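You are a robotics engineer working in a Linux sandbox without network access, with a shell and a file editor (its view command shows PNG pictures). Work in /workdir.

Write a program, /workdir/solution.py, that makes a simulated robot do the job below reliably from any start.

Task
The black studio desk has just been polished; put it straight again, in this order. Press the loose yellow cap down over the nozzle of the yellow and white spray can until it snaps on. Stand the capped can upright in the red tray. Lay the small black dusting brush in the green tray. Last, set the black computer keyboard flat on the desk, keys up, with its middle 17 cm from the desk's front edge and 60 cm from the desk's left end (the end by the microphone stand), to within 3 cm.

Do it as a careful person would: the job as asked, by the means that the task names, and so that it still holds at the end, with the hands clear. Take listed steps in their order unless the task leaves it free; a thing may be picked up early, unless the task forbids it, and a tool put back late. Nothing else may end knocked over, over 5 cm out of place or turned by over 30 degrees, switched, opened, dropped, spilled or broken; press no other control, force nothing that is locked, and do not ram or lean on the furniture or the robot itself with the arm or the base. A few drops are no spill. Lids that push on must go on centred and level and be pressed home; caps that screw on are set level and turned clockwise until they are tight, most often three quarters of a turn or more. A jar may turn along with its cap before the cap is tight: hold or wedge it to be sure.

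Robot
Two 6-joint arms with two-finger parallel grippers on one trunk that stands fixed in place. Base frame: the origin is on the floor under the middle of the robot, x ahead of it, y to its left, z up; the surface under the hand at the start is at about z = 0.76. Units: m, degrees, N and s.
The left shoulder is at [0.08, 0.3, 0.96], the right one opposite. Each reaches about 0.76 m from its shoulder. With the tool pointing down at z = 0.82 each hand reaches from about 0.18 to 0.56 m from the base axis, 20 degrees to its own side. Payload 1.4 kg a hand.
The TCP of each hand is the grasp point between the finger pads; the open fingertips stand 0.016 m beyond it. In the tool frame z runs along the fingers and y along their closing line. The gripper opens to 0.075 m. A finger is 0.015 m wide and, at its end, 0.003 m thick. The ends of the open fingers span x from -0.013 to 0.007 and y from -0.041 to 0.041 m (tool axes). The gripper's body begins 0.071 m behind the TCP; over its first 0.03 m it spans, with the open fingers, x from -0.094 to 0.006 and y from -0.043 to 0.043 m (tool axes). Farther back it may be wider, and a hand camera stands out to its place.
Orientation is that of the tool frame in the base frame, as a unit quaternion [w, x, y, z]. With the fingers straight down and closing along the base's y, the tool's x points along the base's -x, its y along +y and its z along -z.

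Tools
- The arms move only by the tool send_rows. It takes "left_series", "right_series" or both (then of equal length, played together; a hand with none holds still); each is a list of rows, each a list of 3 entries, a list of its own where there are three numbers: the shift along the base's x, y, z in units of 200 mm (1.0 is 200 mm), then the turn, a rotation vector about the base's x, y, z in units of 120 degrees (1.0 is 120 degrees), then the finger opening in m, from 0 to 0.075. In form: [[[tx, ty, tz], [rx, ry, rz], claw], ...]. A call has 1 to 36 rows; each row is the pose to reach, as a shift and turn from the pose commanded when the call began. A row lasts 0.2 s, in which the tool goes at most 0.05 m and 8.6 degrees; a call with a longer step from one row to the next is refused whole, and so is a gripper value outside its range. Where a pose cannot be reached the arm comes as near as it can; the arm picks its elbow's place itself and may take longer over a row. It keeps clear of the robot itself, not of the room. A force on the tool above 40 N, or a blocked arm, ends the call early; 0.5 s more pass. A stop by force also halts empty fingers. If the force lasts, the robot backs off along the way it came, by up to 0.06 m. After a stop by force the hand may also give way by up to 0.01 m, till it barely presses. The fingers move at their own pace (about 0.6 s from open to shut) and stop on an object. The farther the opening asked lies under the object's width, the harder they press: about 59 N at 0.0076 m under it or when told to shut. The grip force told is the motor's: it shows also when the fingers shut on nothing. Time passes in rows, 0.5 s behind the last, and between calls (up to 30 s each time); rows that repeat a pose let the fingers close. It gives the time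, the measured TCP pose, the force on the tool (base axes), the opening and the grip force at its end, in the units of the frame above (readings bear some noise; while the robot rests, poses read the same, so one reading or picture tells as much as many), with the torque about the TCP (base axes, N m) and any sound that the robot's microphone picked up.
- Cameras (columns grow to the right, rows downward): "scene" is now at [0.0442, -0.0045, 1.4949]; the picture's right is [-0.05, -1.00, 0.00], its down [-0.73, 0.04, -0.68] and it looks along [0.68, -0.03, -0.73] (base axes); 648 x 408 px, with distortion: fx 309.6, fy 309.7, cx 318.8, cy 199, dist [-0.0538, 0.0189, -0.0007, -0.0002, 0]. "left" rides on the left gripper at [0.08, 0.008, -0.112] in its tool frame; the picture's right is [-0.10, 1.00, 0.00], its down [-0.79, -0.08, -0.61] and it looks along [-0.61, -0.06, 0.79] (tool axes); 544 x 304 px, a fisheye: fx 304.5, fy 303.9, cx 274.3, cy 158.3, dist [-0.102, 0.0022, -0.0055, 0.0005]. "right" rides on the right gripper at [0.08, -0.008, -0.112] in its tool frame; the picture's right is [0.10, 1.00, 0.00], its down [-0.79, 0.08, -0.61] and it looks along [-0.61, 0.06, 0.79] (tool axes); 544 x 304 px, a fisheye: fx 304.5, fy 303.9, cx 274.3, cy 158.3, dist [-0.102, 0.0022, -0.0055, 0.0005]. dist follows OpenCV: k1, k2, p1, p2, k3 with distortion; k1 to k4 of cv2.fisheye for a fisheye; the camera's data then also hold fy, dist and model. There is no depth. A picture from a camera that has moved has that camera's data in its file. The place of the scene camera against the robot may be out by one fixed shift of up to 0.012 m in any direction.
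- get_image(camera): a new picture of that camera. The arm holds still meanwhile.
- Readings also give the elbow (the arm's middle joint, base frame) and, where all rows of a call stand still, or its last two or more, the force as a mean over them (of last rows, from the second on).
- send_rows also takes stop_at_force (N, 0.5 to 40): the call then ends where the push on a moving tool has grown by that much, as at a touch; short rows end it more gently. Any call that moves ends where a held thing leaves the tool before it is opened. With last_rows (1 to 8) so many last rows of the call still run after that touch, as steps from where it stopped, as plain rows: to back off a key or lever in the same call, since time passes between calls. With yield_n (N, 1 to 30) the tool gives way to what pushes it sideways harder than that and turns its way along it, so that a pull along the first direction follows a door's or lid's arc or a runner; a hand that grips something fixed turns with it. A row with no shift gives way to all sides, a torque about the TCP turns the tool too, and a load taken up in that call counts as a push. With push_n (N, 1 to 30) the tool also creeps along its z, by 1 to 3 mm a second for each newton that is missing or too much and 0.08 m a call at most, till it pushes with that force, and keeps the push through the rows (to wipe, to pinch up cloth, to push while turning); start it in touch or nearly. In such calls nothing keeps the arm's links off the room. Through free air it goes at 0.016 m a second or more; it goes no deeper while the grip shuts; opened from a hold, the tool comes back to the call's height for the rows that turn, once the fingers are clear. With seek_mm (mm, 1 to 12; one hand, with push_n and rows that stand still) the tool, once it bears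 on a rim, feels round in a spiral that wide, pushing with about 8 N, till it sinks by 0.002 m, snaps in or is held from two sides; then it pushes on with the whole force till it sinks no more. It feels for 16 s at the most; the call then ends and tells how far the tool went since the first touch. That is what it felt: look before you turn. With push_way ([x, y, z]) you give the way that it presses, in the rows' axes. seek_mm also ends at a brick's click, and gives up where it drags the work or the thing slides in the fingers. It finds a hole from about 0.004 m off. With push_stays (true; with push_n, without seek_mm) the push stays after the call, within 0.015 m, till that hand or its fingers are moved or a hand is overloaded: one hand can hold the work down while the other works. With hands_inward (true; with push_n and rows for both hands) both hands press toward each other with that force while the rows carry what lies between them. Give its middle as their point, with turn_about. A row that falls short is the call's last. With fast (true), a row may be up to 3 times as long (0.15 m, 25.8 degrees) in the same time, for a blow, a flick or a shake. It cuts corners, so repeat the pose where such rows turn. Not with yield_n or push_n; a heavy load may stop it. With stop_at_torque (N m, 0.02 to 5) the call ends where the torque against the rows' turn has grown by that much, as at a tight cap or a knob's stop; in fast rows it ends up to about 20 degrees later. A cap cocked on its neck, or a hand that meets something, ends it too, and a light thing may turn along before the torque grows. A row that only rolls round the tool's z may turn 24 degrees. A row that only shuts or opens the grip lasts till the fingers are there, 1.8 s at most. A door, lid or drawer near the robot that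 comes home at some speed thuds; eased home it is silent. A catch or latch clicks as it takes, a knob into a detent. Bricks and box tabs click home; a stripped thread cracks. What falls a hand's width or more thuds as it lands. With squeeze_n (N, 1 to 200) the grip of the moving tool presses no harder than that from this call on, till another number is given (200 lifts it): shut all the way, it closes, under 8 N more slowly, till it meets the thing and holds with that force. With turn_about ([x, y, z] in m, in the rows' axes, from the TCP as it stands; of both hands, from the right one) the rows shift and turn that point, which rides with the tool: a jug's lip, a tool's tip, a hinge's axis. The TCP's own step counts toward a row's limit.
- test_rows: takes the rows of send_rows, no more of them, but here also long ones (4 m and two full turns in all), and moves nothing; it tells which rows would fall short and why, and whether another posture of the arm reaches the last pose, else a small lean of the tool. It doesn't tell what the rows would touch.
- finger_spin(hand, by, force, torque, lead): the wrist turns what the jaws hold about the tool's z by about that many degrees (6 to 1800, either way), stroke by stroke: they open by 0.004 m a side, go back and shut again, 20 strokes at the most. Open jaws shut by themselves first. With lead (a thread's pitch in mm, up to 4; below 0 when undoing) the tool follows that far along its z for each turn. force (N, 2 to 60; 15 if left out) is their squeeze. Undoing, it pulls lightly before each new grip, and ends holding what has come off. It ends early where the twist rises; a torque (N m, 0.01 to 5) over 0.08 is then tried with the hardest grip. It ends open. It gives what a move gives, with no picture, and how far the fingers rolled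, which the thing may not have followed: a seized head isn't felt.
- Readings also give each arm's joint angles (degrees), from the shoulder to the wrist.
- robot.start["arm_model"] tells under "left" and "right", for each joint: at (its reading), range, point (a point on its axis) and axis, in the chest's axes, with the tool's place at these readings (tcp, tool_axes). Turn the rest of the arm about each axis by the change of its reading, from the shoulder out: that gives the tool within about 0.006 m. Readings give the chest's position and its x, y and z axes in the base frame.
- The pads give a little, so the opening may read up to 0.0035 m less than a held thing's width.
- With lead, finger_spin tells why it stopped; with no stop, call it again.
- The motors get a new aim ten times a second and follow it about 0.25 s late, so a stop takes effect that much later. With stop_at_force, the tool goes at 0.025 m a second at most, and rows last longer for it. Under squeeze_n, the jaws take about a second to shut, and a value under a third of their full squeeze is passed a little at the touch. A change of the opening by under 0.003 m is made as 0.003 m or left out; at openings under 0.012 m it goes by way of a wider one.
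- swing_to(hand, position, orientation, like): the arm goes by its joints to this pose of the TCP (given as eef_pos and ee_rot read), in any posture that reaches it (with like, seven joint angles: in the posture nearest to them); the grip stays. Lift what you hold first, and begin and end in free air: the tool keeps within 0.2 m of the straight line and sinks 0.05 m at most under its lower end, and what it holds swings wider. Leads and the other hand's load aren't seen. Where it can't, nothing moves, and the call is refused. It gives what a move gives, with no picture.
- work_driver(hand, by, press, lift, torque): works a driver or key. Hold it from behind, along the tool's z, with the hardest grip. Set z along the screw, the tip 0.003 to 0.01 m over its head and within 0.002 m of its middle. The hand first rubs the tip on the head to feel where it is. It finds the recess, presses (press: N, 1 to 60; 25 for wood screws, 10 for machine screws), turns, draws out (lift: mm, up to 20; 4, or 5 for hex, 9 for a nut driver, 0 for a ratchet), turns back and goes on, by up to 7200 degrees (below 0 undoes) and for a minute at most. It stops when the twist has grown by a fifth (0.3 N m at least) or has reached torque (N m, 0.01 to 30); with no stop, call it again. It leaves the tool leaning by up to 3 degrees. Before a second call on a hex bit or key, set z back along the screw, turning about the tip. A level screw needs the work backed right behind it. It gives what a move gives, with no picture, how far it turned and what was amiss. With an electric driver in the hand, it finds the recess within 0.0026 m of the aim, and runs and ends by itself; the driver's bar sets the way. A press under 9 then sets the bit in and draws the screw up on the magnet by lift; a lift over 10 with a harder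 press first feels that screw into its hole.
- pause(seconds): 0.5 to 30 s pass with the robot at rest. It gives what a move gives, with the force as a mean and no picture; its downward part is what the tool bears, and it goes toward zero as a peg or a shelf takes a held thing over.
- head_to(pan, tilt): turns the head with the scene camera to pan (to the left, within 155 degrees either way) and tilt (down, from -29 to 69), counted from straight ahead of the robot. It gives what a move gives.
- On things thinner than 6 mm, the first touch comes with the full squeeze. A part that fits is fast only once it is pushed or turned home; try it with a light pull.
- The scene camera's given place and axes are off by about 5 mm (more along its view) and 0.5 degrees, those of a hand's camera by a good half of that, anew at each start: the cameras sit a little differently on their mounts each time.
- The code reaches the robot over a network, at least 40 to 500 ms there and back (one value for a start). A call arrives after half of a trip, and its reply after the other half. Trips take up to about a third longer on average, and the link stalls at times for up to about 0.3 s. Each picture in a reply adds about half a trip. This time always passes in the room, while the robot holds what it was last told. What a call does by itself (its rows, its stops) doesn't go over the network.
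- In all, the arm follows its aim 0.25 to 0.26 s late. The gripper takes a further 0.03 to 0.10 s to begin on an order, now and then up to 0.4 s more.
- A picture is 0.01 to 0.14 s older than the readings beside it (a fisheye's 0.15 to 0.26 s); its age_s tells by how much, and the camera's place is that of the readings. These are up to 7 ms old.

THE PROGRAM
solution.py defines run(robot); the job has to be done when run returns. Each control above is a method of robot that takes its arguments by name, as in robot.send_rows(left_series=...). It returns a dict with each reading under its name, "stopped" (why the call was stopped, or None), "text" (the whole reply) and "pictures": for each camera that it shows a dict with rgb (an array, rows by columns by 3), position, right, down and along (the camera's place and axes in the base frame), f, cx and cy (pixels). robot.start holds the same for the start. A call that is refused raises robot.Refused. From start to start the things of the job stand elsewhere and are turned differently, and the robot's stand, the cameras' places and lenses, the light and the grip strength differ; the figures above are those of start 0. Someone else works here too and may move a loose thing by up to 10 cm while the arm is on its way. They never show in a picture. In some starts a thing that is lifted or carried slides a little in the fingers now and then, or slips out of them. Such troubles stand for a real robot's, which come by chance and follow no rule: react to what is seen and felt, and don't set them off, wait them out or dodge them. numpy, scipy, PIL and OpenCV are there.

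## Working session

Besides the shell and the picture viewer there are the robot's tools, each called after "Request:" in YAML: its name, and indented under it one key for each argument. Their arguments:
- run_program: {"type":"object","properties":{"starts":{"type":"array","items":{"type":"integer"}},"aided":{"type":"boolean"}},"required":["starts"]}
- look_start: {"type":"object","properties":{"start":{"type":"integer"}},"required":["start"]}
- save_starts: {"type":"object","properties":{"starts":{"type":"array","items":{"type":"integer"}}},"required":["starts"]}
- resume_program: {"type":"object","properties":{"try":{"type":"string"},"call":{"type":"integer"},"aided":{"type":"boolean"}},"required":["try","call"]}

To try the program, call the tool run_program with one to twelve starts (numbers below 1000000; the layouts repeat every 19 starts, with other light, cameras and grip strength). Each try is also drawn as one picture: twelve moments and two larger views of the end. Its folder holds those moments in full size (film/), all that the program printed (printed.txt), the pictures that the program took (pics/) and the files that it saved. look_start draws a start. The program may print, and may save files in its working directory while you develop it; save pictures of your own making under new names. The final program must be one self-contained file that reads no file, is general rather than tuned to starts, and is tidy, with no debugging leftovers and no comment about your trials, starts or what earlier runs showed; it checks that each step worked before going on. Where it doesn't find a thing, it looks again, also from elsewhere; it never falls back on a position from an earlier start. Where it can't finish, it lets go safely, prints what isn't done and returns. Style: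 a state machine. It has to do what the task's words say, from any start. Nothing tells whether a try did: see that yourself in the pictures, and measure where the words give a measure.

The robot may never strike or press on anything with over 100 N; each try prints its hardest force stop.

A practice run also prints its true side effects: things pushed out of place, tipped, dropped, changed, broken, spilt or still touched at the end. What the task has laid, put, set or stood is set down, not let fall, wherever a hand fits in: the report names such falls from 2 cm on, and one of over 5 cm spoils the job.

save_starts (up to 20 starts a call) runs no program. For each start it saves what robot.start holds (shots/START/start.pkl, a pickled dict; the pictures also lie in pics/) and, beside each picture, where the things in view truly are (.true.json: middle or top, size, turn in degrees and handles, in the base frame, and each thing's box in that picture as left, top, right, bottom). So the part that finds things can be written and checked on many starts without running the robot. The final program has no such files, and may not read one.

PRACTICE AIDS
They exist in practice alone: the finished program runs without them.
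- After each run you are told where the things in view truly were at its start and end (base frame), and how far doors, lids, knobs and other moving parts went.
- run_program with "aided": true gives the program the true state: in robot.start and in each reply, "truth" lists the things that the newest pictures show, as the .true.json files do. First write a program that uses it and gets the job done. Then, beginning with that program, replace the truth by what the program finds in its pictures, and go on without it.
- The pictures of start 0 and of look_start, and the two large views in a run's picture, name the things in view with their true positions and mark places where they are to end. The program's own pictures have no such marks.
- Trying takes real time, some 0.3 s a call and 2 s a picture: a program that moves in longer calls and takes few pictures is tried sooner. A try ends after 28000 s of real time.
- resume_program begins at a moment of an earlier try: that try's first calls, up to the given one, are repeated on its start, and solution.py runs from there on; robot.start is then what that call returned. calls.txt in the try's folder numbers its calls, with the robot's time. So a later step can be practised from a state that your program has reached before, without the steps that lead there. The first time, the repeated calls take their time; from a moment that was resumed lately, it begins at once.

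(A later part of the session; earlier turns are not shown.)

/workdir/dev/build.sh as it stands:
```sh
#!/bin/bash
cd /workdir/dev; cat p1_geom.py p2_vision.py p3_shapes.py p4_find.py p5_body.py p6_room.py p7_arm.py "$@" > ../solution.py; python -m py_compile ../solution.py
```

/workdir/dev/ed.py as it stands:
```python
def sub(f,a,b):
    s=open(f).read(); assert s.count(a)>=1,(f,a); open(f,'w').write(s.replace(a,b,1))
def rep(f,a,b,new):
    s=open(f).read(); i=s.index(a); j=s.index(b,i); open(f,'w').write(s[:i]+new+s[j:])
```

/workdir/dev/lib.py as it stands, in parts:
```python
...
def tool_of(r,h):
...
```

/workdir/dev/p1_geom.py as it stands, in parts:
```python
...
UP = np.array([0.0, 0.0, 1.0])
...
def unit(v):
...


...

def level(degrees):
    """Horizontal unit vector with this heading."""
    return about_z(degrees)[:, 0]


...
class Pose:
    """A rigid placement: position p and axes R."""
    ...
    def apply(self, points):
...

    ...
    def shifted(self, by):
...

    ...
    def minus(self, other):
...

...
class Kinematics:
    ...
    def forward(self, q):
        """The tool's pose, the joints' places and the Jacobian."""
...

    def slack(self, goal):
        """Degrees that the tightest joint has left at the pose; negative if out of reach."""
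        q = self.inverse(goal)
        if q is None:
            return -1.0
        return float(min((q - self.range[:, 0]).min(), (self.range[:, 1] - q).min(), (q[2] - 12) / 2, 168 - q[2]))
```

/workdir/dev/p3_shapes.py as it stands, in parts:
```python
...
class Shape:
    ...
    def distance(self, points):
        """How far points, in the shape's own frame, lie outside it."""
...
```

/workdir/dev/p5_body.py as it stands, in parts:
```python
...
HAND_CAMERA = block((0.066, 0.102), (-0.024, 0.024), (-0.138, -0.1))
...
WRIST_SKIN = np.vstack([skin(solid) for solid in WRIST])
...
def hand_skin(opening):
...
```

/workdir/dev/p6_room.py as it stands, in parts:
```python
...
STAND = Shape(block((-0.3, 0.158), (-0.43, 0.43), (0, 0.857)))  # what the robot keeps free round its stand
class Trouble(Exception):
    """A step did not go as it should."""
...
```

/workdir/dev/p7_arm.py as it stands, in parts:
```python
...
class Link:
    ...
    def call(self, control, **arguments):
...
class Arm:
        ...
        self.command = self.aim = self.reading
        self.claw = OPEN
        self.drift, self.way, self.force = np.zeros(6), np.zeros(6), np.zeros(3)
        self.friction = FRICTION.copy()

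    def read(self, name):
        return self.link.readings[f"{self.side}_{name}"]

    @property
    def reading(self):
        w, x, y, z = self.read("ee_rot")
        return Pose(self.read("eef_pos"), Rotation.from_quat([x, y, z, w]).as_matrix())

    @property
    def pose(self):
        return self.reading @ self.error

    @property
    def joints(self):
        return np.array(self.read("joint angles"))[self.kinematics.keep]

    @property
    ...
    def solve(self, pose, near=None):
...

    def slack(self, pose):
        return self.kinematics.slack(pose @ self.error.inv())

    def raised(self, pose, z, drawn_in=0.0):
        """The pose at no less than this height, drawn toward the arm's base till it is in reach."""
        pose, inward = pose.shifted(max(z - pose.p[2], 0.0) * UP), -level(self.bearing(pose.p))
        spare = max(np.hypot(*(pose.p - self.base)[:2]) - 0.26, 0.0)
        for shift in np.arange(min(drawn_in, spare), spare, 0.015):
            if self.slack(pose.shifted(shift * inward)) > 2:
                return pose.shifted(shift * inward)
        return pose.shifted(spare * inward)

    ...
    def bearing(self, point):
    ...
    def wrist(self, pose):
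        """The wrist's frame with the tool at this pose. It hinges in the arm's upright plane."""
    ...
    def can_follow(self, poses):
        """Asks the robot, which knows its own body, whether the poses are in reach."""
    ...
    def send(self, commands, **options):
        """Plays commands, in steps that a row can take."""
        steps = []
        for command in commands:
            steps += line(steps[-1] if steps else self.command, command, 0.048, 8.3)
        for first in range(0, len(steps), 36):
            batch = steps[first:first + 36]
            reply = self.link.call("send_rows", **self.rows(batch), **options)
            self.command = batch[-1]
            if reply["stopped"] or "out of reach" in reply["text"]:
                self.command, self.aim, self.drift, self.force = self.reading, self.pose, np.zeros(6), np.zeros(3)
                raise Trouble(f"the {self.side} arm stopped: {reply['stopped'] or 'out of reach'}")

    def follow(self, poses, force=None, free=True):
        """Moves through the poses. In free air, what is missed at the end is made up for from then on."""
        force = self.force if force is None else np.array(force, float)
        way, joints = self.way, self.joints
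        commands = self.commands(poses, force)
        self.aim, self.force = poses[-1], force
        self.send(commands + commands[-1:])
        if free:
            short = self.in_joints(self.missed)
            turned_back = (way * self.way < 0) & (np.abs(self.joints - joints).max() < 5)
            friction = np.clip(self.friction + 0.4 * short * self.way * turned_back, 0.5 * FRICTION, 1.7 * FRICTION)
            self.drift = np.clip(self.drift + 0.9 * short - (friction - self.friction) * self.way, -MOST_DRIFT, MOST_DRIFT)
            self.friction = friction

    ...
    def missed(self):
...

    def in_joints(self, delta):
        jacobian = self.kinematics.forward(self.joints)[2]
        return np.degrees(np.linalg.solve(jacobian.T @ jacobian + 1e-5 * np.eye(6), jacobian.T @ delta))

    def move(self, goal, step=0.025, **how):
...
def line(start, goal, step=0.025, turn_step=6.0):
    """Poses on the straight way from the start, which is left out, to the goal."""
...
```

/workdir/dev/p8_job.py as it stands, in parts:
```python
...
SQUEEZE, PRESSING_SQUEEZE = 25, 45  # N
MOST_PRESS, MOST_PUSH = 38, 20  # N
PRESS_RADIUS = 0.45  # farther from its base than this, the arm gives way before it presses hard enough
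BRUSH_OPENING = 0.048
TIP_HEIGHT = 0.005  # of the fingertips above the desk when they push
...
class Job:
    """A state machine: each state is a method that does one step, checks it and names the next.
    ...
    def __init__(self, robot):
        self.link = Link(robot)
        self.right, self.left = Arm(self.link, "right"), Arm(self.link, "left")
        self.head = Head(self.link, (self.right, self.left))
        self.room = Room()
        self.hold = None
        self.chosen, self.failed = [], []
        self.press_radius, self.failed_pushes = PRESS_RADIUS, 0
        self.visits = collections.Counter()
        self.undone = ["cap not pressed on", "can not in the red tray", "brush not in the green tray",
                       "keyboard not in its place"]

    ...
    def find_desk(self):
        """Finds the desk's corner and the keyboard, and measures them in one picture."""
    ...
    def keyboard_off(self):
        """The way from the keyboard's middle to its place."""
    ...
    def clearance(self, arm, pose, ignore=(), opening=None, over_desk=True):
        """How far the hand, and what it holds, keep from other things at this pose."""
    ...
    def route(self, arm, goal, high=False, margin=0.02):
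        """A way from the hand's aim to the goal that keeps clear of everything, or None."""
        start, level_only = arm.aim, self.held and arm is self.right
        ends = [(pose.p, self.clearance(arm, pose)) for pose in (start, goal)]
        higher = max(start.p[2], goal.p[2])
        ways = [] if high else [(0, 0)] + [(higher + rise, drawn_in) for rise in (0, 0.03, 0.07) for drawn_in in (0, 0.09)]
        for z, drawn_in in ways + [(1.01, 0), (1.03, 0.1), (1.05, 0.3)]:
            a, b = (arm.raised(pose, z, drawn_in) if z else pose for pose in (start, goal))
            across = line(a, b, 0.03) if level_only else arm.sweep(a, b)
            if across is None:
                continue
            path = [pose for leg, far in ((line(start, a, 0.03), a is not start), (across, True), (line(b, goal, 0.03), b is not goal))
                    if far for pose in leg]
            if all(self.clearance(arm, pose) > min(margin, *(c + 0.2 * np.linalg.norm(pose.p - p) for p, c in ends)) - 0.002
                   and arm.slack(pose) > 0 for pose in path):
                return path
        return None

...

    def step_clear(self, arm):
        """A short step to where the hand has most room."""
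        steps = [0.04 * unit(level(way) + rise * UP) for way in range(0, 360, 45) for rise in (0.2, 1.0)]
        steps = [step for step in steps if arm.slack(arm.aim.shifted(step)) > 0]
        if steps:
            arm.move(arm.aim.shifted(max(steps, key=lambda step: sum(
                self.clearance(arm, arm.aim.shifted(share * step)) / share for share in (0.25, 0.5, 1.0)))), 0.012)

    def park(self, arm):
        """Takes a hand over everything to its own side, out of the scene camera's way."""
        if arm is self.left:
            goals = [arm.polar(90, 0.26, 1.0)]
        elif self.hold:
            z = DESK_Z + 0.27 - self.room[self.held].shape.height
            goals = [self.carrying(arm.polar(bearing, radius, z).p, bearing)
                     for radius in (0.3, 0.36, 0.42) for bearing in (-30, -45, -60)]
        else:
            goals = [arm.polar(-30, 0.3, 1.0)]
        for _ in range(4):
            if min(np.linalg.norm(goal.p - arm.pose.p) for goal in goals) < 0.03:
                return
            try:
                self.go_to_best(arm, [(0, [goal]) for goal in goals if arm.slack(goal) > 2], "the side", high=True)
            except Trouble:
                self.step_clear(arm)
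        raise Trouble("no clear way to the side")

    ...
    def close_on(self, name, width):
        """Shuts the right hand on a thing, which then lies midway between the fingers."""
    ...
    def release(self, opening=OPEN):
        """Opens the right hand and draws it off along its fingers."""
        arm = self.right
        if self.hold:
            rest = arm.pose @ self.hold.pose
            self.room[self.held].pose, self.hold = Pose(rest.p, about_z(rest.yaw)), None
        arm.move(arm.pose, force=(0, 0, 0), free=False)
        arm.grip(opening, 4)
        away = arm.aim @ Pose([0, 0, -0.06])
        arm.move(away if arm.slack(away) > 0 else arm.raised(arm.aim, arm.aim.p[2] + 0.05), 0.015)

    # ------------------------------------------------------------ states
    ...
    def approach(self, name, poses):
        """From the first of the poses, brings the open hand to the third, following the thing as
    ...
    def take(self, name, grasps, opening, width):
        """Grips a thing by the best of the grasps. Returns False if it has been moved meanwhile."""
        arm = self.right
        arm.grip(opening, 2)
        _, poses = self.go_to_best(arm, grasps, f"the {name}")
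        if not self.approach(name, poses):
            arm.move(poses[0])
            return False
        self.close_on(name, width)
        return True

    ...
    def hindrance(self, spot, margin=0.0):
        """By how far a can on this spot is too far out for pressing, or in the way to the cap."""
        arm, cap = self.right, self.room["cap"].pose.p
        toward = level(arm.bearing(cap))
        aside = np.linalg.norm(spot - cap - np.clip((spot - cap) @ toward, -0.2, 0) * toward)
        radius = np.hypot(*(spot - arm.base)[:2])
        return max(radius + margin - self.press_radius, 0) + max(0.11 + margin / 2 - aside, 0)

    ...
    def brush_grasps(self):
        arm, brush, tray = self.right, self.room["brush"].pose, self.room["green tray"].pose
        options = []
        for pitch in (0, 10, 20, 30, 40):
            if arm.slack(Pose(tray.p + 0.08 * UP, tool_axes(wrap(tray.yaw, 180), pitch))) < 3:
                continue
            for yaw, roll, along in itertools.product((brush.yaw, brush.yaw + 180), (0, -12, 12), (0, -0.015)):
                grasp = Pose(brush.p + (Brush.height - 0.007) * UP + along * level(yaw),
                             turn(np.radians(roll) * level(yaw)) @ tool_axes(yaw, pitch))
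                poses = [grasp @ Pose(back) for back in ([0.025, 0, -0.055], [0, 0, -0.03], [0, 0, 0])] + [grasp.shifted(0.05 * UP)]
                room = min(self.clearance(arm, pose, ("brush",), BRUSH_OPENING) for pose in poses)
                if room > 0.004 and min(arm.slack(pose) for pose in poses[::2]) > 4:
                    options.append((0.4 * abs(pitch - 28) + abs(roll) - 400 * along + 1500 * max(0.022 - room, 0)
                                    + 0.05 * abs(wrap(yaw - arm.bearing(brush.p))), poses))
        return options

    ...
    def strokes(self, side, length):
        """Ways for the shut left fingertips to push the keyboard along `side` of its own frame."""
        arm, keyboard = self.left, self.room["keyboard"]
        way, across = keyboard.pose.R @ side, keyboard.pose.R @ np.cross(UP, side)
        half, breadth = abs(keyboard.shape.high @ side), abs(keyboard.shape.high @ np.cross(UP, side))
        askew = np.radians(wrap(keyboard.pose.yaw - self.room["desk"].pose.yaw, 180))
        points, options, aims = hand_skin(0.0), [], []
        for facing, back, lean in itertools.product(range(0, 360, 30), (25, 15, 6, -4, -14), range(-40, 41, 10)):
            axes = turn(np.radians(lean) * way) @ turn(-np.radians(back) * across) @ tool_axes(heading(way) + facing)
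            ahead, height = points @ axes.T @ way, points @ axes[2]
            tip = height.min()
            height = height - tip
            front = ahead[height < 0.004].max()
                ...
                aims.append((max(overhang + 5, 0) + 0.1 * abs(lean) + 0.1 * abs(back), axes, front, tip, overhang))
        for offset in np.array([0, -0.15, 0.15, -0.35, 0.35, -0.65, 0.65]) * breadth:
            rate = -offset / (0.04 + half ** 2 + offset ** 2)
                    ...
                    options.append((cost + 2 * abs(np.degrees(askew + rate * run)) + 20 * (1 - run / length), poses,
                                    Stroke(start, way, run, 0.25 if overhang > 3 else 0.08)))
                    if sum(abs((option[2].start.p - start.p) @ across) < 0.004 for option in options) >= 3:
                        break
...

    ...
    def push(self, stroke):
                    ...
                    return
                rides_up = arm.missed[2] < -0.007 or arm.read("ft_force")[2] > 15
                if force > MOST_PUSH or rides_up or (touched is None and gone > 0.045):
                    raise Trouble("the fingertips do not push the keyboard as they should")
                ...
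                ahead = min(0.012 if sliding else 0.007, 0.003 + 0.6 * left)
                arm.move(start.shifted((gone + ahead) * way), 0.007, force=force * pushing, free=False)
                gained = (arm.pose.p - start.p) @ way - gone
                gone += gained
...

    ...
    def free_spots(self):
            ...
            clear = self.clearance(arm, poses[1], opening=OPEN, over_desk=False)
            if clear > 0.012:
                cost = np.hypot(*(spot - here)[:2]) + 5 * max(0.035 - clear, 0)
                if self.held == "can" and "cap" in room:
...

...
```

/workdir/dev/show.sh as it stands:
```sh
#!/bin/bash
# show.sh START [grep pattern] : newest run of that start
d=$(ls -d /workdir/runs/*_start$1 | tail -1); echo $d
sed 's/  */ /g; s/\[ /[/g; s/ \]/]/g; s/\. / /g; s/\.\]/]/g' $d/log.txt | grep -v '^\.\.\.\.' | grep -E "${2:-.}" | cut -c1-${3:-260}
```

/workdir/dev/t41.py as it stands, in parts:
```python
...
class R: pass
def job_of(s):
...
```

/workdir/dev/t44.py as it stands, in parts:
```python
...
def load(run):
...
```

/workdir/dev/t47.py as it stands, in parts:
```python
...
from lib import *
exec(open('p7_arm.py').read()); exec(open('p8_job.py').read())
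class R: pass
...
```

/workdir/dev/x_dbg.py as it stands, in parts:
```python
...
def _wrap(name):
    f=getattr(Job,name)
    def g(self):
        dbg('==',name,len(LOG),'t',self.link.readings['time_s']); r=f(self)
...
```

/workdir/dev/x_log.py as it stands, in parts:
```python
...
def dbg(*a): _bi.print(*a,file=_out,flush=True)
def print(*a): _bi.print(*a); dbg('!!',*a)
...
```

```bash
cd /workdir/dev; cp p7_arm.py old_p7c.py; cp p8_job.py old_p8c.py; python - <<'E'
from ed import *
# slack moves to Arm, with the camera's room to the upper arm
rep('p1_geom.py','''
    def slack(self, goal):''','''        return float(min((q - self.range[:, 0])''','')
s=open('p1_geom.py').read(); i=s.index('        return float(min((q - self.range[:, 0])'); open('p1_geom.py','w').write(s[:i])
sub('p1_geom.py','''def level(degrees):''','''def off_segment(points, a, b):
    """How near the points come to the straight piece from a to b."""
    share = np.clip((np.atleast_2d(points) - a) @ (b - a) / ((b - a) @ (b - a)), 0, 1)
    return float(np.linalg.norm(points - a - share[:, None] * (b - a), axis=1).min())


def level(degrees):''')
rep('p7_arm.py','    def slack(self','    def raised(','''    def slack(self, pose):
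        """Degrees that the tightest joint has left at the pose, before its end, a stretched
        elbow or the hand's camera meeting the upper arm; negative if out of reach."""
        q = self.solve(pose)
        if q is None:
            return -1.0
        low, high = self.kinematics.range.T
        gap = off_segment(pose.apply(HAND_CAMERA), *self.kinematics.forward(q)[1][1:3]) - 0.055
        return float(min((q - low).min(), (high - q).min(), (q[2] - 12) / 2, 168 - q[2], np.degrees(gap / 0.15)))

''')
rep('p7_arm.py','''            if reply["stopped"] or''','    def follow(','''            if reply["stopped"] or "out of reach" in reply["text"]:
                self.link.call("pause", seconds=1.0)
                self.command = self.reading
            elif "leant on" not in reply["text"]:
                continue
            self.aim, self.drift, self.force = self.pose, np.zeros(6), np.zeros(3)
            raise Trouble(f"the {self.side} arm was hindered: {reply['stopped'] or 'by its reach or by a touch'}")

''')
sub('p7_arm.py','''    def in_joints(''','''    @property
    def strain(self):
        """Degrees by which the wrist is bent away from its command."""
        return float(np.degrees(np.linalg.norm(self.command.minus(self.reading)[3:])))

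    def in_joints(''')
rep('p8_job.py','    def step_clear(','    def park(','''    def step_clear(self, arm):
        """A short step to where the hand has most room."""
        least, options = min(self.clearance(arm, arm.aim), 0.01) - 0.003, []
        for way, rise in itertools.product(range(0, 360, 45), (0.2, 1.0)):
            path = line(arm.aim, arm.aim.shifted(0.04 * unit(level(way) + rise * UP)), 0.012)
            room = np.array([self.clearance(arm, pose) for pose in path])
            if room.min() > least and arm.slack(path[-1]) > 0:
                options.append((-(room / np.arange(1, len(path) + 1)).sum(), path))
        for _, path in sorted(options, key=lambda option: option[0]):
            if arm.can_follow(path):
                arm.follow(path)
                return

''')
sub('p8_job.py','''        away = arm.aim @ Pose([0, 0, -0.06])
        arm.move(away if arm.slack(away) > 0 else arm.raised(arm.aim, arm.aim.p[2] + 0.05), 0.015)
''','''        ways = [arm.aim @ Pose([0, 0, -back]) for back in (0.06, 0.05, 0.04, 0.03)]
        away = next((pose for pose in ways if arm.slack(pose) > 0), arm.raised(arm.aim, arm.aim.p[2] + 0.05))
        arm.move(away, 0.015)
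''')
sub('p8_job.py','''            if clear > 0.012:
''','''            if clear > 0.012 and arm.slack(poses[1] @ Pose([0, 0, -0.05])) > 0:
''')
rep('p8_job.py','''        if not self.approach(name, poses):''','''        self.close_on(name, width)''','''        try:
            arrived = self.approach(name, poses)
        except Trouble:
            arm.move(poses[0])
            raise
        if not arrived:
            arm.move(poses[0])
            return False
''')
sub('p8_job.py','''(0, -12, 12), (0, -0.015)):''','''(0, -12, 12, -22, 22), (0, -0.015, -0.03)):''')
sub('p8_job.py','''                room = min(self.clearance(arm, pose, ("brush",), BRUSH_OPENING) for pose in poses)
                if room > 0.004 and min(arm.slack(pose) for pose in poses[::2]) > 4:
                    options.append((0.4 * abs(pitch - 28) + abs(roll) - 400 * along + 1500 * max(0.022 - room, 0)''','''                room = min(self.clearance(arm, pose, ("brush",), BRUSH_OPENING, over_desk=False) for pose in poses)
                if room > 0.004 and min(arm.slack(pose) for pose in poses[::2]) > 4:
                    options.append((0.4 * abs(pitch - 28) + abs(roll) - 400 * along + 1500 * max(0.022 - room, 0)''')
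# pushing
sub('p8_job.py','''MOST_PRESS, MOST_PUSH = 38, 20  # N
''','''MOST_PRESS, MOST_PUSH = 38, 20  # N
MOST_STRAIN = 21  # degrees
''')
sub('p8_job.py','''self.press_radius, self.failed_pushes = PRESS_RADIUS, 0''','''self.press_radius, self.failed_pushes, self.keyboard_is_heavy = PRESS_RADIUS, 0, False''')
sub('p8_job.py','''        for offset in np.array([0, -0.15, 0.15, -0.35, 0.35, -0.65, 0.65]) * breadth:''','''        shares = (0.65, 0.8) if self.keyboard_is_heavy and breadth > half else (0, 0.15, 0.35, 0.65)
        for offset in np.unique(np.outer((-breadth, breadth), shares)):''')
sub('p8_job.py','0.25 if overhang > 3 else 0.08','0.12 if overhang > 3 else 0.08')
sub('p8_job.py','''                if force > MOST_PUSH or rides_up or (touched is None and gone > 0.045):''','''                if force > MOST_PUSH or arm.strain > MOST_STRAIN:
                    self.keyboard_is_heavy = True
                    raise Trouble("the keyboard does not give way")
                if rides_up or (touched is None and gone > 0.045):''')
sub('p8_job.py','''        toward = level(arm.bearing(cap))
        aside = np.linalg.norm(spot - cap - np.clip((spot - cap) @ toward, -0.2, 0) * toward)
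''','''        aside = off_segment(spot, cap, cap - 0.2 * level(arm.bearing(cap)))
''')
E
tail -8 p1_geom.py
cat > x_kb.py <<'E'

HEAVY=False
def _survey(self):
    self.park(self.right); self.park(self.left); self.room.things={}; self.find_desk(); self.keyboard_is_heavy|=HEAVY
    dbg('   S',self.room['keyboard'].pose.p,round(self.room['keyboard'].pose.yaw,1),self.keyboard_off())
    return 'shift_keyboard' if np.linalg.norm(self.keyboard_off())>0.018 else 'end'
Job.survey=_survey
E
sed -i 's/^    def g(self):$/    def g(self):/' x_dbg.py; ./build.sh p8_job.py x_log.py x_dbg.py x_kb.py; python t58.py | tail -19
```

```text
            tool, _, jacobian = self.forward(q)
            error = goal.minus(tool) * weight
            if np.linalg.norm(error) < 5e-4:
                return q
            jacobian = jacobian * weight[:, None]
            step = np.degrees(np.linalg.solve(jacobian.T @ jacobian + 1e-4 * np.eye(6), jacobian.T @ error))
            q = np.clip(q + step * min(1.0, 25 / (np.abs(step).max() + 1e-9)), *self.range.T)
        return None
0 [-0.117  -0.0155] 7 52 [(1, 30, 20), (5, 40, 20), (7, 30, 20)] 1.7
1 [-0.194  -0.0595] 39 57 [(5, 20, 20), (7, 30, 19), (9, 10, 20)] 2.0
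2 [-0.181  -0.1375] 18 45 [(4, 20, 20), (8, 10, 20), (10, 20, 20)] 2.7
3 [-0.186  -0.1465] -89 107 [(5, 30, 20), (5, 30, 20), (8, 20, 20)] 1.5
4 [-0.185  -0.0285] -59 44 [(6, 20, 20), (10, 10, 20), (14, 0, 21)] 1.9
5 [-0.146   0.0375] -59 45 [(6, 20, 20), (10, 10, 20), (12, 20, 20)] 1.2
6 [-0.164   0.0265] -50 38 [(6, 20, 20), (10, 10, 20), (16, 10, 20)] 1.3
7 [-0.157   0.0615] -12 71 [(1, 30, 20), (4, 20, 20), (5, 40, 20)] 2.2
8 [-0.171  -0.0775] 33 40 [(5, 20, 20), (9, 10, 20), (11, 20, 20)] 1.8
9 [-0.126  -0.0025] -71 66 [(4, 30, 20), (8, 40, 20), (10, 30, 20)] 1.6
10 [-0.178  -0.1025] 19 50 [(4, 20, 20), (8, 10, 20), (10, 20, 20)] 1.9
11 [-0.151   0.0115] -77 87 [(5, 30, 20), (7, 20, 20), (9, 40, 20)] 1.7
12 [-0.148   0.0305] 16 62 [(2, 30, 20), (4, 20, 20), (6, 40, 20)] 2.1
13 [-0.196   0.0375] 68 74 [(4, 30, 20), (7, 20, 20), (8, 40, 20)] 2.0
14 [-0.191  -0.1175] 36 55 [(5, 20, 20), (9, 10, 20), (11, 20, 20)] 1.8
15 [-0.183  -0.0495] 20 27 [(8, 10, 20), (12, 20, 17), (12, 0, 21)] 1.7
16 [-0.112  -0.0105] -20 32 [(7, 30, 19), (14, 32, 14), (16, 20, 20)] 1.3
17 [-0.093   0.0095] 77 37 [(27, 12, 16), (28, 37, 11), (29, 20, 12)] 1.3
18 [-0.132  -0.0305] -28 55 [(3, 30, 20), (6, 20, 20), (8, 30, 20)] 1.6
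```

```bash
cd /workdir/dev; python - <<'E'
from ed import *
sub('p8_job.py',''', BRUSH_OPENING, over_desk=False) for''',''', BRUSH_OPENING) for''')
sub('p8_job.py','(0, -12, 12, -22, 22)','(0, -12, 12, -20, 20)')
E
sed -i 's/^HEAVY=False/HEAVY=True/' x_kb.py; ./build.sh p8_job.py x_log.py x_dbg.py x_kb.py
```

```text
(no output)
```

Request:
run_program:
  starts: [44,48]

```text
start 44: the program ran to its end; ended at 203 s after 146 calls; force stops 0; side effects: none; picture: runs/029_start44/film.png
truly, at the start (base frame, m): furniture polish can middle [0.503, -0.048, 0.857], turned -139.0 degrees; reject tray top [0.48, -0.18, 0.763], turned -90.0 degrees; dusting brush middle [0.316, -0.153, 0.777], turned 160.0 degrees; tested tray top [0.43, -0.3, 0.763], turned 0.0 degrees; computer keyboard middle [0.319, 0.378, 0.768], turned -91.0 degrees; studio desk middle [0.66, -0.572, 0.384], turned -90.0 degrees; print key middle [0.37, 0.293, 0.784], slid to -0.0 (shut 0.0, open 0.004); f twelve key middle [0.37, 0.317, 0.784], slid to -0.0 (shut 0.0, open 0.004); scroll key middle [0.37, 0.274, 0.784], slid to -0.0 (shut 0.0, open 0.004); f eleven key middle [0.37, 0.335, 0.784], slid to -0.0 (shut 0.0, open 0.004); insert key middle [0.345, 0.293, 0.784], slid to -0.0 (shut 0.0, open 0.004); pause key middle [0.369, 0.256, 0.784], slid to -0.0 (shut 0.0, open 0.004); backspace key middle [0.346, 0.326, 0.784], slid to -0.0 (shut 0.0, open 0.004); home key middle [0.345, 0.275, 0.784], slid to -0.0 (shut 0.0, open 0.004); f ten key middle [0.371, 0.354, 0.784], slid to -0.0 (shut 0.0, open 0.004); tested tray middle [0.43, -0.3, 0.772], turned 0.0 degrees
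truly, at the end (base frame, m): furniture polish can middle [0.503, -0.048, 0.857], turned -139.0 degrees; reject tray top [0.48, -0.18, 0.763], turned -90.0 degrees; dusting brush middle [0.316, -0.153, 0.777], turned 160.0 degrees; tested tray top [0.43, -0.3, 0.763], turned 0.0 degrees; computer keyboard middle [0.364, 0.238, 0.768], turned -100.0 degrees; studio desk middle [0.66, -0.572, 0.384], turned -90.0 degrees; space bar middle [0.332, 0.327, 0.784], slid to -0.0 (shut 0.0, open 0.004); alt key middle [0.344, 0.396, 0.784], slid to -0.0 (shut 0.0, open 0.004); c key middle [0.357, 0.363, 0.784], slid to -0.0 (shut 0.0, open 0.004); v key middle [0.354, 0.345, 0.784], slid to -0.0 (shut 0.0, open 0.004); x key middle [0.36, 0.381, 0.784], slid to -0.0 (shut 0.0, open 0.004); b key middle [0.351, 0.326, 0.784], slid to -0.0 (shut 0.0, open 0.004); z key middle [0.364, 0.4, 0.784], slid to -0.0 (shut 0.0, open 0.004); f key middle [0.374, 0.351, 0.784], slid to -0.0 (shut 0.0, open 0.004); system key middle [0.348, 0.419, 0.784], slid to -0.0 (shut 0.0, open 0.004); d key middle [0.377, 0.369, 0.784], slid to -0.0 (shut 0.0, open 0.004)
truly, parts that move: print key slides from 0 (shut) to 4 (open) mm: -0 at the start, -0 to -0 on the way, -0 at the end; f twelve key slides from 0 (shut) to 4 (open) mm: -0 at the start, -0 to -0 on the way, -0 at the end; scroll key slides from 0 (shut) to 4 (open) mm: -0 at the start, -0 to -0 on the way, -0 at the end; f eleven key slides from 0 (shut) to 4 (open) mm: -0 at the start, -0 to -0 on the way, -0 at the end; insert key slides from 0 (shut) to 4 (open) mm: -0 at the start, -0 to -0 on the way, -0 at the end; pause key slides from 0 (shut) to 4 (open) mm: -0 at the start, -0 to -0 on the way, -0 at the end; backspace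 key slides from 0 (shut) to 4 (open) mm: -0 at the start, -0 to -0 on the way, -0 at the end; home key slides from 0 (shut) to 4 (open) mm: -0 at the start, -0 to -0 on the way, -0 at the end
shift_keyboard: the fingertips do not push the keyboard as they should
survey: no clear way to the side
survey: no clear way to the side
survey: no clear way to the side
survey: no clear way to the side
survey: no clear way to the side
survey: no clear way to the side
survey: no clear way to the side
survey: no clear way to the side
survey: no clear way to the side
survey: no clear way to the side
survey: no clear way to the side
survey: no clear way to the side
survey: no clear way to the side
survey: no clear way to the side
survey: no clear way to the side
survey: no clear way to the side
survey: no clear way to the side
survey: no clear way to the side
survey: no clear way to the side
survey: no clear way to the side
give_up: no clear way to the side
Not done: cap not pressed on; can not in the red tray; brush not in the green tray; keyboard not in its place

start 48: the program ran to its end; ended at 468 s after 245 calls; force stops 0; side effects: none; picture: runs/029_start48/film.png
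truly, at the start (base frame, m): furniture polish can middle [0.433, -0.151, 0.857], turned -131.0 degrees; reject tray top [0.53, -0.18, 0.763], turned -90.0 degrees; dusting brush middle [0.352, -0.282, 0.777], turned -157.0 degrees; tested tray top [0.48, -0.3, 0.763], turned 0.0 degrees; computer keyboard middle [0.355, 0.22, 0.768], turned -91.0 degrees; studio desk middle [0.71, -0.572, 0.384], turned -90.0 degrees; f five key middle [0.408, 0.299, 0.784], slid to -0.0 (shut 0.0, open 0.004); six key middle [0.384, 0.308, 0.784], slid to -0.0 (shut 0.0, open 0.004); seven key middle [0.383, 0.29, 0.784], slid to -0.0 (shut 0.0, open 0.004); f six key middle [0.408, 0.28, 0.784], slid to -0.0 (shut 0.0, open 0.004); f four key middle [0.408, 0.327, 0.784], slid to -0.0 (shut 0.0, open 0.004); five key middle [0.384, 0.327, 0.784], slid to -0.0 (shut 0.0, open 0.004); y key middle [0.365, 0.299, 0.784], slid to -0.0 (shut 0.0, open 0.004); eight key middle [0.383, 0.271, 0.784], slid to -0.0 (shut 0.0, open 0.004); t key middle [0.365, 0.318, 0.784], slid to -0.0 (shut 0.0, open 0.004); u key middle [0.364, 0.281, 0.784], slid to -0.0 (shut 0.0, open 0.004)
truly, at the end (base frame, m): furniture polish can middle [0.434, -0.155, 0.857], turned -127.0 degrees; reject tray top [0.53, -0.18, 0.763], turned -90.0 degrees; dusting brush middle [0.352, -0.282, 0.777], turned -157.0 degrees; tested tray top [0.48, -0.3, 0.763], turned 0.0 degrees; computer keyboard middle [0.355, 0.22, 0.768], turned -91.0 degrees; studio desk middle [0.71, -0.572, 0.384], turned -90.0 degrees; end key middle [0.362, 0.117, 0.784], slid to -0.0 (shut 0.0, open 0.004); delete key middle [0.362, 0.136, 0.784], slid to -0.0 (shut 0.0, open 0.004); home key middle [0.381, 0.117, 0.784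], slid to -0.0 (shut 0.0, open 0.004); page down key middle [0.362, 0.098, 0.784], slid to -0.0 (shut 0.0, open 0.004); insert key middle [0.381, 0.135, 0.784], slid to -0.0 (shut 0.0, open 0.004); page up key middle [0.381, 0.098, 0.784], slid to -0.0 (shut 0.0, open 0.004); up key middle [0.325, 0.118, 0.784], slid to -0.0 (shut 0.0, open 0.004); backslash key middle [0.363, 0.164, 0.784], slid to -0.0 (shut 0.0, open 0.004); scroll key middle [0.406, 0.116, 0.784], slid to -0.0 (shut 0.0, open 0.004); keypad seven key middle [0.362, 0.075, 0.784], slid to -0.0 (shut 0.0, open 0.004)
truly, parts that move: f five key slides from 0 (shut) to 4 (open) mm: -0 at the start, -0 to -0 on the way, -0 at the end; six key slides from 0 (shut) to 4 (open) mm: -0 at the start, -0 to -0 on the way, -0 at the end; seven key slides from 0 (shut) to 4 (open) mm: -0 at the start, -0 to -0 on the way, -0 at the end; f six key slides from 0 (shut) to 4 (open) mm: -0 at the start, -0 to -0 on the way, -0 at the end; f four key slides from 0 (shut) to 4 (open) mm: -0 at the start, -0 to -0 on the way, -0 at the end; five key slides from 0 (shut) to 4 (open) mm: -0 at the start, -0 to -0 on the way, -0 at the end; y key slides from 0 (shut) to 4 (open) mm: -0 at the start, -0 to -0 on the way, -0 at the end; eight key slides from 0 (shut) to 4 (open) mm: -0 at the start, -0 to -0 on the way, -0 at the end
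shift_keyboard: the left arm was hindered: by its reach or by a touch
shift_keyboard: the left arm was hindered: by its reach or by a touch
shift_keyboard: the left arm was hindered: by its reach or by a touch
survey: the left arm was hindered: by its reach or by a touch
survey: no clear way to the side
survey: no clear way to the side
shift_keyboard: the left arm was hindered: by its reach or by a touch
shift_keyboard: the left arm was hindered: stopped in row 5 (left hand): the arm was blocked; the commanded pose is now the measured one
survey: no clear way to the side
survey: no clear way to the side
survey: no clear way to the side
survey: no clear way to the side
survey: no clear way to the side
survey: no clear way to the side
survey: no clear way to the side
survey: no clear way to the side
survey: no clear way to the side
survey: no clear way to the side
survey: no clear way to the side
survey: no clear way to the side
survey: no clear way to the side
give_up: no clear way to the side
Not done: cap not pressed on; can not in the red tray; brush not in the green tray; keyboard not in its place
```

```bash
cd /workdir/dev; ./show.sh 44 '.' 170 | awk '/== shift_keyboard/{n++} n>=2' | head -62 | cut -c1-150; echo; ./show.sh 48 '.' 230 | head -24
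```

```text
== shift_keyboard 51 t 71.2
 53 l [350 529 834] miss [3 1.8 7.9 0.6 -1 -0.1] w0.0
 54 l [353 531 827] miss [0.2 0.3 0.1 0.2 -0.4 0.1] w0.0
 56 l [353 531 789] miss [0.3 -0.5 -0 -0.3 0.1 -0] w0.0
 57 l [352 531 779] miss [1 -0.3 0.9 0.2 -0.4 0.1] F [-0 -0 -3] w0.0
 58 l [352 531 779] miss [1.1 -0.5 -3 0.1 -0.3 0.1] F [-0 -0 -3] w0.0
 59 l [352 531 779] miss [1 -0.4 -6.8 0.1 -0.3 0.1] F [-0 -0 -3] w0.0
 60 l [352 531 779] miss [1.2 -0.5 -10.7 0.1 -0.3 0.1] F [-0 -0 -3] w0.0
 61 l [352 530 788] miss [1 0.6 1.2 0.7 -0.2 -0.4] w0.0
 62 l [357 534 786] miss [-3.6 -3.1 -2.1 -0.5 0.7 -0] w0.0
 63 l [353 531 784] miss [-0 -0.1 0.1 -0 0.2 0] w0.0
 64 l [354 524 786] miss [-0.4 -0.1 -1.8 -0.2 0.2 0.2] w0.0
 65 l [354 518 785] miss [-0.6 -1.2 -0.8 -0 -0.1 0.3] F [0 -0 -0] w0.0
 66 l [353 510 784] miss [1.1 0.9 -0.2 0 -0.1 0.2] F [0 -0.2 -0] w0.0
 67 l [353 503 784] miss [0.5 0.3 -0.5 -0.2 -0 -0.2] F [0 -0.1 -0] w0.0
 68 l [354 498 784] miss [-0 -1.8 0.1 -0 0.1 -0.2] F [0 -0 -0] w0.0
 69 l [354 497 784] miss [0.1 -6.3 0.1 -1 0.4 -0.4] F [0 -0.3 -0] w0.0
 70 l [354 496 784] miss [0.6 -5.8 0 -1.4 -0 -0.4] F [0 -1.3 -0.1] w0.0
 71 l [354 496 784] miss [0.6 -6.6 0.4 -1.2 -0 -0.3] F [0.1 -2 -0.2] w0.0
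 72 l [354 495 784] miss [0.5 -6.6 0.2 -1.2 -0.2 -0.2] F [0.1 -3 -0.2] w0.0
 73 l [354 495 784] miss [0.3 -6.7 0.2 -1.3 -0.1 -0.2] F [0.1 -3.9 -0.3] ft [-1.1, 8.1, 3.5] lag [34.1 6.7] w0.0
 74 l [357 492 785] miss [-2.6 -4.5 -0.7 -1.5 0.4 0.1] F [0.1 -4.9 -0.4] ft [1.3, 8.5, -0.5] lag [34.5 6.9] w0.0
 75 l [357 492 785] miss [-2.6 -6.8 -0.7 -1.6 0.4 0.1] F [0.1 -5.5 -0.4] ft [0.9, 9.1, 0.4] lag [39.7 8] w0.0
 76 l [357 492 784] miss [-2.4 -7 -0.2 -1.5 0.5 -0.2] F [0.2 -6.5 -0.5] ft [-2.1, 8.0, 4.2] lag [49 10.6] w0.0
 77 l [357 492 784] miss [-2.4 -6.8 -0.2 -1.5 0.5 -0.2] F [0.2 -7.5 -0.6] ft [-1.5, 9.6, 4.8] lag [54.5 11.9] w0.0
 78 l [357 491 784] miss [-2.5 -6.9 -0.3 -1.4 0.5 -0.2] F [0.2 -8.5 -0.7] ft [-0.5, 11.3, 4.8] lag [60.2 13.1] w0.0
 79 l [358 476 784] miss [-3.7 8.4 -0.3 1.4 0.9 0.8] F [0.2 -9.5 -0.8] ft [-1.0, 5.8, 3.3] lag [51.6 11.7] w0.0
 80 l [357 494 840] miss [-2.6 -0.7 -2.2 -0.7 0.5 0.3] w0.0
 82 l [61 557 1000] miss [-1 2.9 -0.3 0.2 0.1 0.1] w0.0
 S [0.3139 0.2594 0.76] 0.7 [0.1018 0.0036 0]
== shift_keyboard 84 t 114.8
 86 l [204 436 842] miss [1.8 -1.1 -0.7 -0.4 -0 -0] w0.0
 87 l [204 433 825] miss [1.4 1.8 1.6 0.8 -0.6 0.1] w0.0
 89 l [205 434 780] miss [0.4 0.4 1.2 0.4 -0.1 -0.1] w0.0
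 90 l [215 437 782] miss [-2 -2.2 -0.3 -0.3 0.3 -0.1] w0.0
 91 l [225 438 782] miss [-2.9 -2.6 -0.6 -0.4 0.4 -0.1] w0.0
 92 l [234 436 782] miss [-2.4 -1.1 -0.4 -0.5 0.6 0] w0.0
 93 l [241 436 782] miss [-0.2 -1.2 -0.7 -0.2 0.5 0] w0.0
 94 l [242 437 782] miss [6.2 -1.2 -1.1 -0.1 -1.7 -0.2] w0.0
 95 l [242 437 782] miss [6.6 -1.3 -1.1 0.1 -1.8 -0.2] F [1 0 -0.1] w0.0
 96 l [243 436 783] miss [6.7 -0.7 -1.2 -0.1 -1.8 -0.4] F [2 0 -0.2] w0.0
 97 l [243 436 782] miss [6.8 -0.7 -1.1 -0.2 -1.6 -0.4] F [3 0 -0.4] w0.0
 98 l [243 436 782] miss [6.7 -0.9 -1.1 -0.2 -1.7 -0.4] F [4 0.1 -0.5] ft [-14.1, 4.1, 11.7] lag [31.4 7.5] w0.0
 99 l [243 436 782] miss [6.9 -1.1 -0.8 -0.1 -1.7 0.1] F [5 0.1 -0.6] ft [-14.1, 4.6, 14.3] lag [36.2 8.7] w0.0
 100 l [244 436 782] miss [6.8 -0.8 -0.7 -0.3 -1.6 -0.2] F [6 0.1 -0.7] ft [-13.3, 9.5, 16.4] lag [36.3 9.2] w0.0
 101 l [228 438 837] miss [-2.3 -2.8 -1.6 -0.9 0.1 0.1] w0.0
!! shift_keyboard: the fingertips do not push the keyboard as they should
== back_off 102 t 141.5
 103 l [62 559 1000] miss [-2 1.3 -0.1 0.1 0.7 -0] w0.0
 S [0.3138 0.2594 0.76] 0.7 [0.1018 0.0034 0]
== shift_keyboard 105 t 145.3
 107 l [209 435 841] miss [2.9 0.1 1.2 0.4 -0.5 0] w0.0
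 108 l [213 434 826] miss [-0.8 0.4 1.2 0.3 -0.1 -0.3] w0.0
 110 l [212 434 780] miss [-0.2 0.4 -0.7 -0.1 0.2 0] w0.0
 111 l [222 439 780] miss [-2.8 -4.2 -0.3 -0.7 0.1 0.3] w0.0
 112 l [230 437 779] miss [-1.4 -1.8 0.4 -0.4 0.6 -0.1] w0.0
 113 l [239 437 780] miss [-1.8 -1.6 -0.2 -0.5 0.8 -0.2] w0.0
 114 l [244 437 779] miss [2.2 -2 0.3 -0.1 -0.2 -0.2] w0.0
 115 l [244 437 779] miss [6.8 -1.9 0.2 -0.3 -2 -0.1] F [0.3 0 -0] w0.0
 116 l [244 437 779] miss [6.7 -1.8 0.3 -0.3 -1.8 0.2] F [1.3 0 -0.2] w0.0
 117 l [245 438 779] miss [6.4 -2.5 0.5 -0.5 -1.6 0.1] F [2.3 0 -0.3] w0.0
 118 l [246 438 779] miss [5.8 -2.2 0.8 -0.7 -1.5 -0] F [3.3 0 -0.4] w0.0

/workdir/runs/029_start48
 1 r [360 -299 959] miss [0.3 -0.9 0.8 -0.2 -0.2 -0.1] w74.9
 2 l [359 299 958] miss [0.7 1.3 2 0 -0.2 0.1] w74.9
 4 r [318 -449 999] miss [1.5 -1 0.6 0.3 -0.2 0.1] w74.9
 6 l [56 560 1001] miss [3.7 0.5 -1.1 0.2 -0.4 -0.2] w74.9
 S [0.345 0.2275 0.76] -0.9 [0.0979 0.0345 0]
== shift_keyboard 9 t 13.1
 12 l [386 -28 844] miss [1.5 3.3 -2 0.8 0.3 0] w0.0
 13 l [388 -27 832] miss [-1.3 2.5 -5.2 0.6 0.5 -0.1] w0.0
 14 l [388 -26 832] miss [0 0 0 0 0 0] w0.0 the left forearm leant on something, up to 4 N
!! shift_keyboard: the left arm was hindered: by its reach or by a touch
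== back_off 15 t 33.4
 17 l [60 561 999] miss [-0.2 -0.8 1.2 0.4 -0.6 -0] w0.0
 S [0.345 0.2275 0.76] -0.9 [0.098 0.0346 0]
== shift_keyboard 19 t 46.4
 22 l [370 -27 844] miss [-3.7 2.3 -1.5 1.3 0.4 -0.2] w0.0
 23 l [369 -27 832] miss [-2.7 2.9 -4.3 1.1 0.7 0] w0.0
 24 l [368 -26 832] miss [0 0 0 0 0 0] w0.0 the left forearm leant on something, up to 5 N
!! shift_keyboard: the left arm was hindered: by its reach or by a touch
== back_off 25 t 62.6
 26 l [254 473 1008] miss [0 0 0 0 0 0] w0.0 the left forearm leant on something, up to 4 N
 28 l [282 501 1016] miss [-0.4 -0.6 0.2 -0.1 -0.1 -0.1] w0.0
 30 l [59 558 999] miss [1 1.5 1.4 0.6 0.1 0.2] w0.0
 S [0.345 0.2275 0.76] -0.9 [0.0978 0.0344 0]
```

```bash
cd /workdir/dev; ./show.sh 44 '.' 170 | awk '/^ 118 l/{n++} n>=1' | head -34 | cut -c1-150; python - <<'E'
from t41 import *
L=pickle.load(open('/workdir/runs/029_start44/log.pkl','rb'))
j=job_of(6)
for i in (89,94,100,115,len(L)-1):
    r=L[i][1]
    while 'left_eef_pos' not in r: i-=1; r=L[i][1]
    T=tool_of(r,'left'); P=T.apply(hand_skin(0.0)); 
    print(i,r['left_joint angles'],T.R[:,2],T.R[:,0],'low',P[P[:,2].argmin()],'stand',STAND.distance(P).min(),STAND.distance(j.left.wrist(T).apply(WRIST_SKIN)).min(),'slack',j.left.slack(T))
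for t,r in L[-6:]: print(t,r['text'][:250] if t=='test_rows' else '')
E
```

```text
 118 l [246 438 779] miss [5.8 -2.2 0.8 -0.7 -1.5 -0] F [3.3 0 -0.4] w0.0
 119 l [251 437 780] miss [2.1 -1.2 -0.3 -0.5 -0.7 0.6] F [4.1 0.1 -0.5] ft [-9.0, 4.1, 4.8] lag [27.5 6.6] w0.0
 120 l [259 435 781] miss [4.1 0.7 -1.9 0 -1 0.5] F [4.4 0.1 -0.5] ft [-10.3, 3.1, 6.7] lag [30 7.1] w0.0
 121 l [269 434 782] miss [2.5 1.5 -2.7 0.6 -0.8 0.2] F [5 0.1 -0.6] ft [-8.2, 6.2, 6.9] lag [31.1 7.5] w0.0
 122 l [275 433 782] miss [5.8 2.4 -2.5 0.3 -0.9 0] F [5.4 0.1 -0.6] ft [-12.5, 3.4, 9.8] lag [36.2 8.2] w0.0
 123 l [282 433 782] miss [5.1 2.7 -2.1 0.7 -1.2 0.3] F [6.2 0.1 -0.7] ft [-12.5, 5.0, 10.2] lag [40.8 9.4] w0.0
 124 l [291 433 781] miss [3 2.7 -1.5 0.6 -0.8 0.1] F [6.9 0.1 -0.8] ft [-12.2, 4.0, 9.2] lag [42.5 9.9] w0.0
 125 l [303 433 780] miss [-0.1 3.1 -0.7 1.1 0.2 -0.2] F [7.3 0.1 -0.9] ft [-11.4, 1.6, 7.7] lag [40.7 9.3] w0.0
 126 l [315 434 779] miss [-0.4 2.4 0.2 0.6 0.1 -0.1] F [7.3 0.1 -0.9] ft [-12.7, 2.3, 11.1] lag [41 9.3] w0.0
 127 l [326 435 779] miss [-0.2 0.9 0.5 0.3 0.3 -0.1] F [7.3 0.1 -0.9] ft [-11.4, 1.5, 7.8] lag [41.4 9.1] w0.0
 128 l [312 438 833] miss [-3.4 -1.9 0.1 -0.6 0.6 0.2] w0.0
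 130 l [337 437 862] miss [-0.2 -1 -0.5 -0.1 -0.1 -0] w0.0
 132 l [364 437 890] miss [0.6 -0.6 -0.4 -0.2 -0 0.1] w0.0
 134 l [392 436 919] miss [0.7 0.5 -0.8 -0.2 -0 0.1] w0.0
 136 l [375 454 946] miss [-2.3 2.4 0.9 0.6 0.3 -0.2] w0.0
!! survey: no clear way to the side
== back_off 137 t 191.3
 138 l [334 456 953] miss [-0.5 0 1.4 0 -0.2 0.1] w0.0
 140 l [304 427 962] miss [1.8 1 -0 0.1 -0.1 -0] w0.0
 142 l [345 432 971] miss [0.4 -3.2 -0.5 -0.3 0.3 -0] w0.0
 144 l [317 401 977] miss [0.8 -0.2 0.7 -0.1 -0.1 -0] w0.0
!! survey: no clear way to the side
== back_off 145 t 200.7
 146 l [317 362 985] miss [0.4 -0.2 0.4 0.3 -0.4 0.1] w0.0
!! survey: no clear way to the side
== back_off 147 t 203.0
!! survey: no clear way to the side
== back_off 147 t 203.0
!! survey: no clear way to the side
== back_off 147 t 203.0
!! survey: no clear way to the side
== back_off 147 t 203.0
!! survey: no clear way to the side
== back_off 147 t 203.0
89 [-58.7, 15.0, 0.0, 142.7, 22.9, 71.9, 3.4] [ 0.2597 -0.1708 -0.9505] [-0.4709 -0.8817  0.0298] low [0.213  0.4445 0.7637] stand 0.012783459590407387 0.11548785715937636 slack 12.22128230037045
94 [-51.1, 17.8, 0.0, 137.3, 23.6, 73.5, 11.5] [ 0.2341 -0.1612 -0.9588] [-0.4673 -0.8834  0.0344] low [0.2493 0.4468 0.7659] stand 0.017677909582416336 0.13660043079328293 slack 19.384983183904104
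100 [-50.6, 17.9, 0.0, 137.3, 23.3, 73.7, 11.8] [ 0.2347 -0.1588 -0.959 ] [-0.4685 -0.8829  0.0315] low [0.2508 0.4465 0.7655] stand 0.01707378538937443 0.13627836188612125 slack 19.675791485076665
115 [-52.9, 25.8, 0.0, 129.0, 44.4, 82.8, 96.3] [-0.0969 -0.3366 -0.9367] [ 0.8741 -0.4788  0.0817] low [0.2327 0.4406 0.7622] stand 0.026789745979662015 0.12947480214379586 slack 21.710974314697424
146 [-31.3, 3.7, 0.0, 103.6, 87.2, 75.0, 116.8] [-0.0728 -0.3471 -0.935 ] [ 0.8698 -0.4809  0.1108] low [0.3063 0.3647 0.968 ] stand 0.18260598481870122 0.28088433579928673 slack 0.7948949175606828
test_rows every row is in reach
send_rows 
test_rows every row is in reach
send_rows 
test_rows every row is in reach
send_rows 
```

```bash
cd /workdir/dev; python - <<'E'
from ed import *
sub('p8_job.py','''        for z, drawn_in in ways + [(1.01, 0), (1.03, 0.1), (1.05, 0.3)]:''','''        for z, drawn_in in ways + [(1.01, 0), (1.03, 0.1), (1.05, 0.3), (0.97, 0), (0.93, 0), (0.89, 0)]:''')
sub('p8_job.py','''                arm.move(start.shifted((gone + ahead) * way), 0.007, force=force * pushing, free=False)
''','''                aside = np.clip(arm.pose.p - start.p - gone * way, -0.002, 0.002) * (force > 1.0)
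                arm.move(start.shifted((gone + ahead) * way + aside), 0.007, force=force * pushing, free=False)
''')
sub('p8_job.py','arm.missed[2] < -0.007 or','arm.pose.p[2] > start.p[2] + 0.007 or')
E
cat > x_kb.py <<'E'

HEAVY=True
_orig=Job.survey
def _survey(self):
    self.keyboard_is_heavy|=HEAVY; _orig(self)
    return 'shift_keyboard' if 'keyboard not in its place' in self.undone else 'end'
Job.survey=_survey
E
./build.sh p8_job.py x_log.py x_dbg.py x_kb.py
```

```text
(no output)
```

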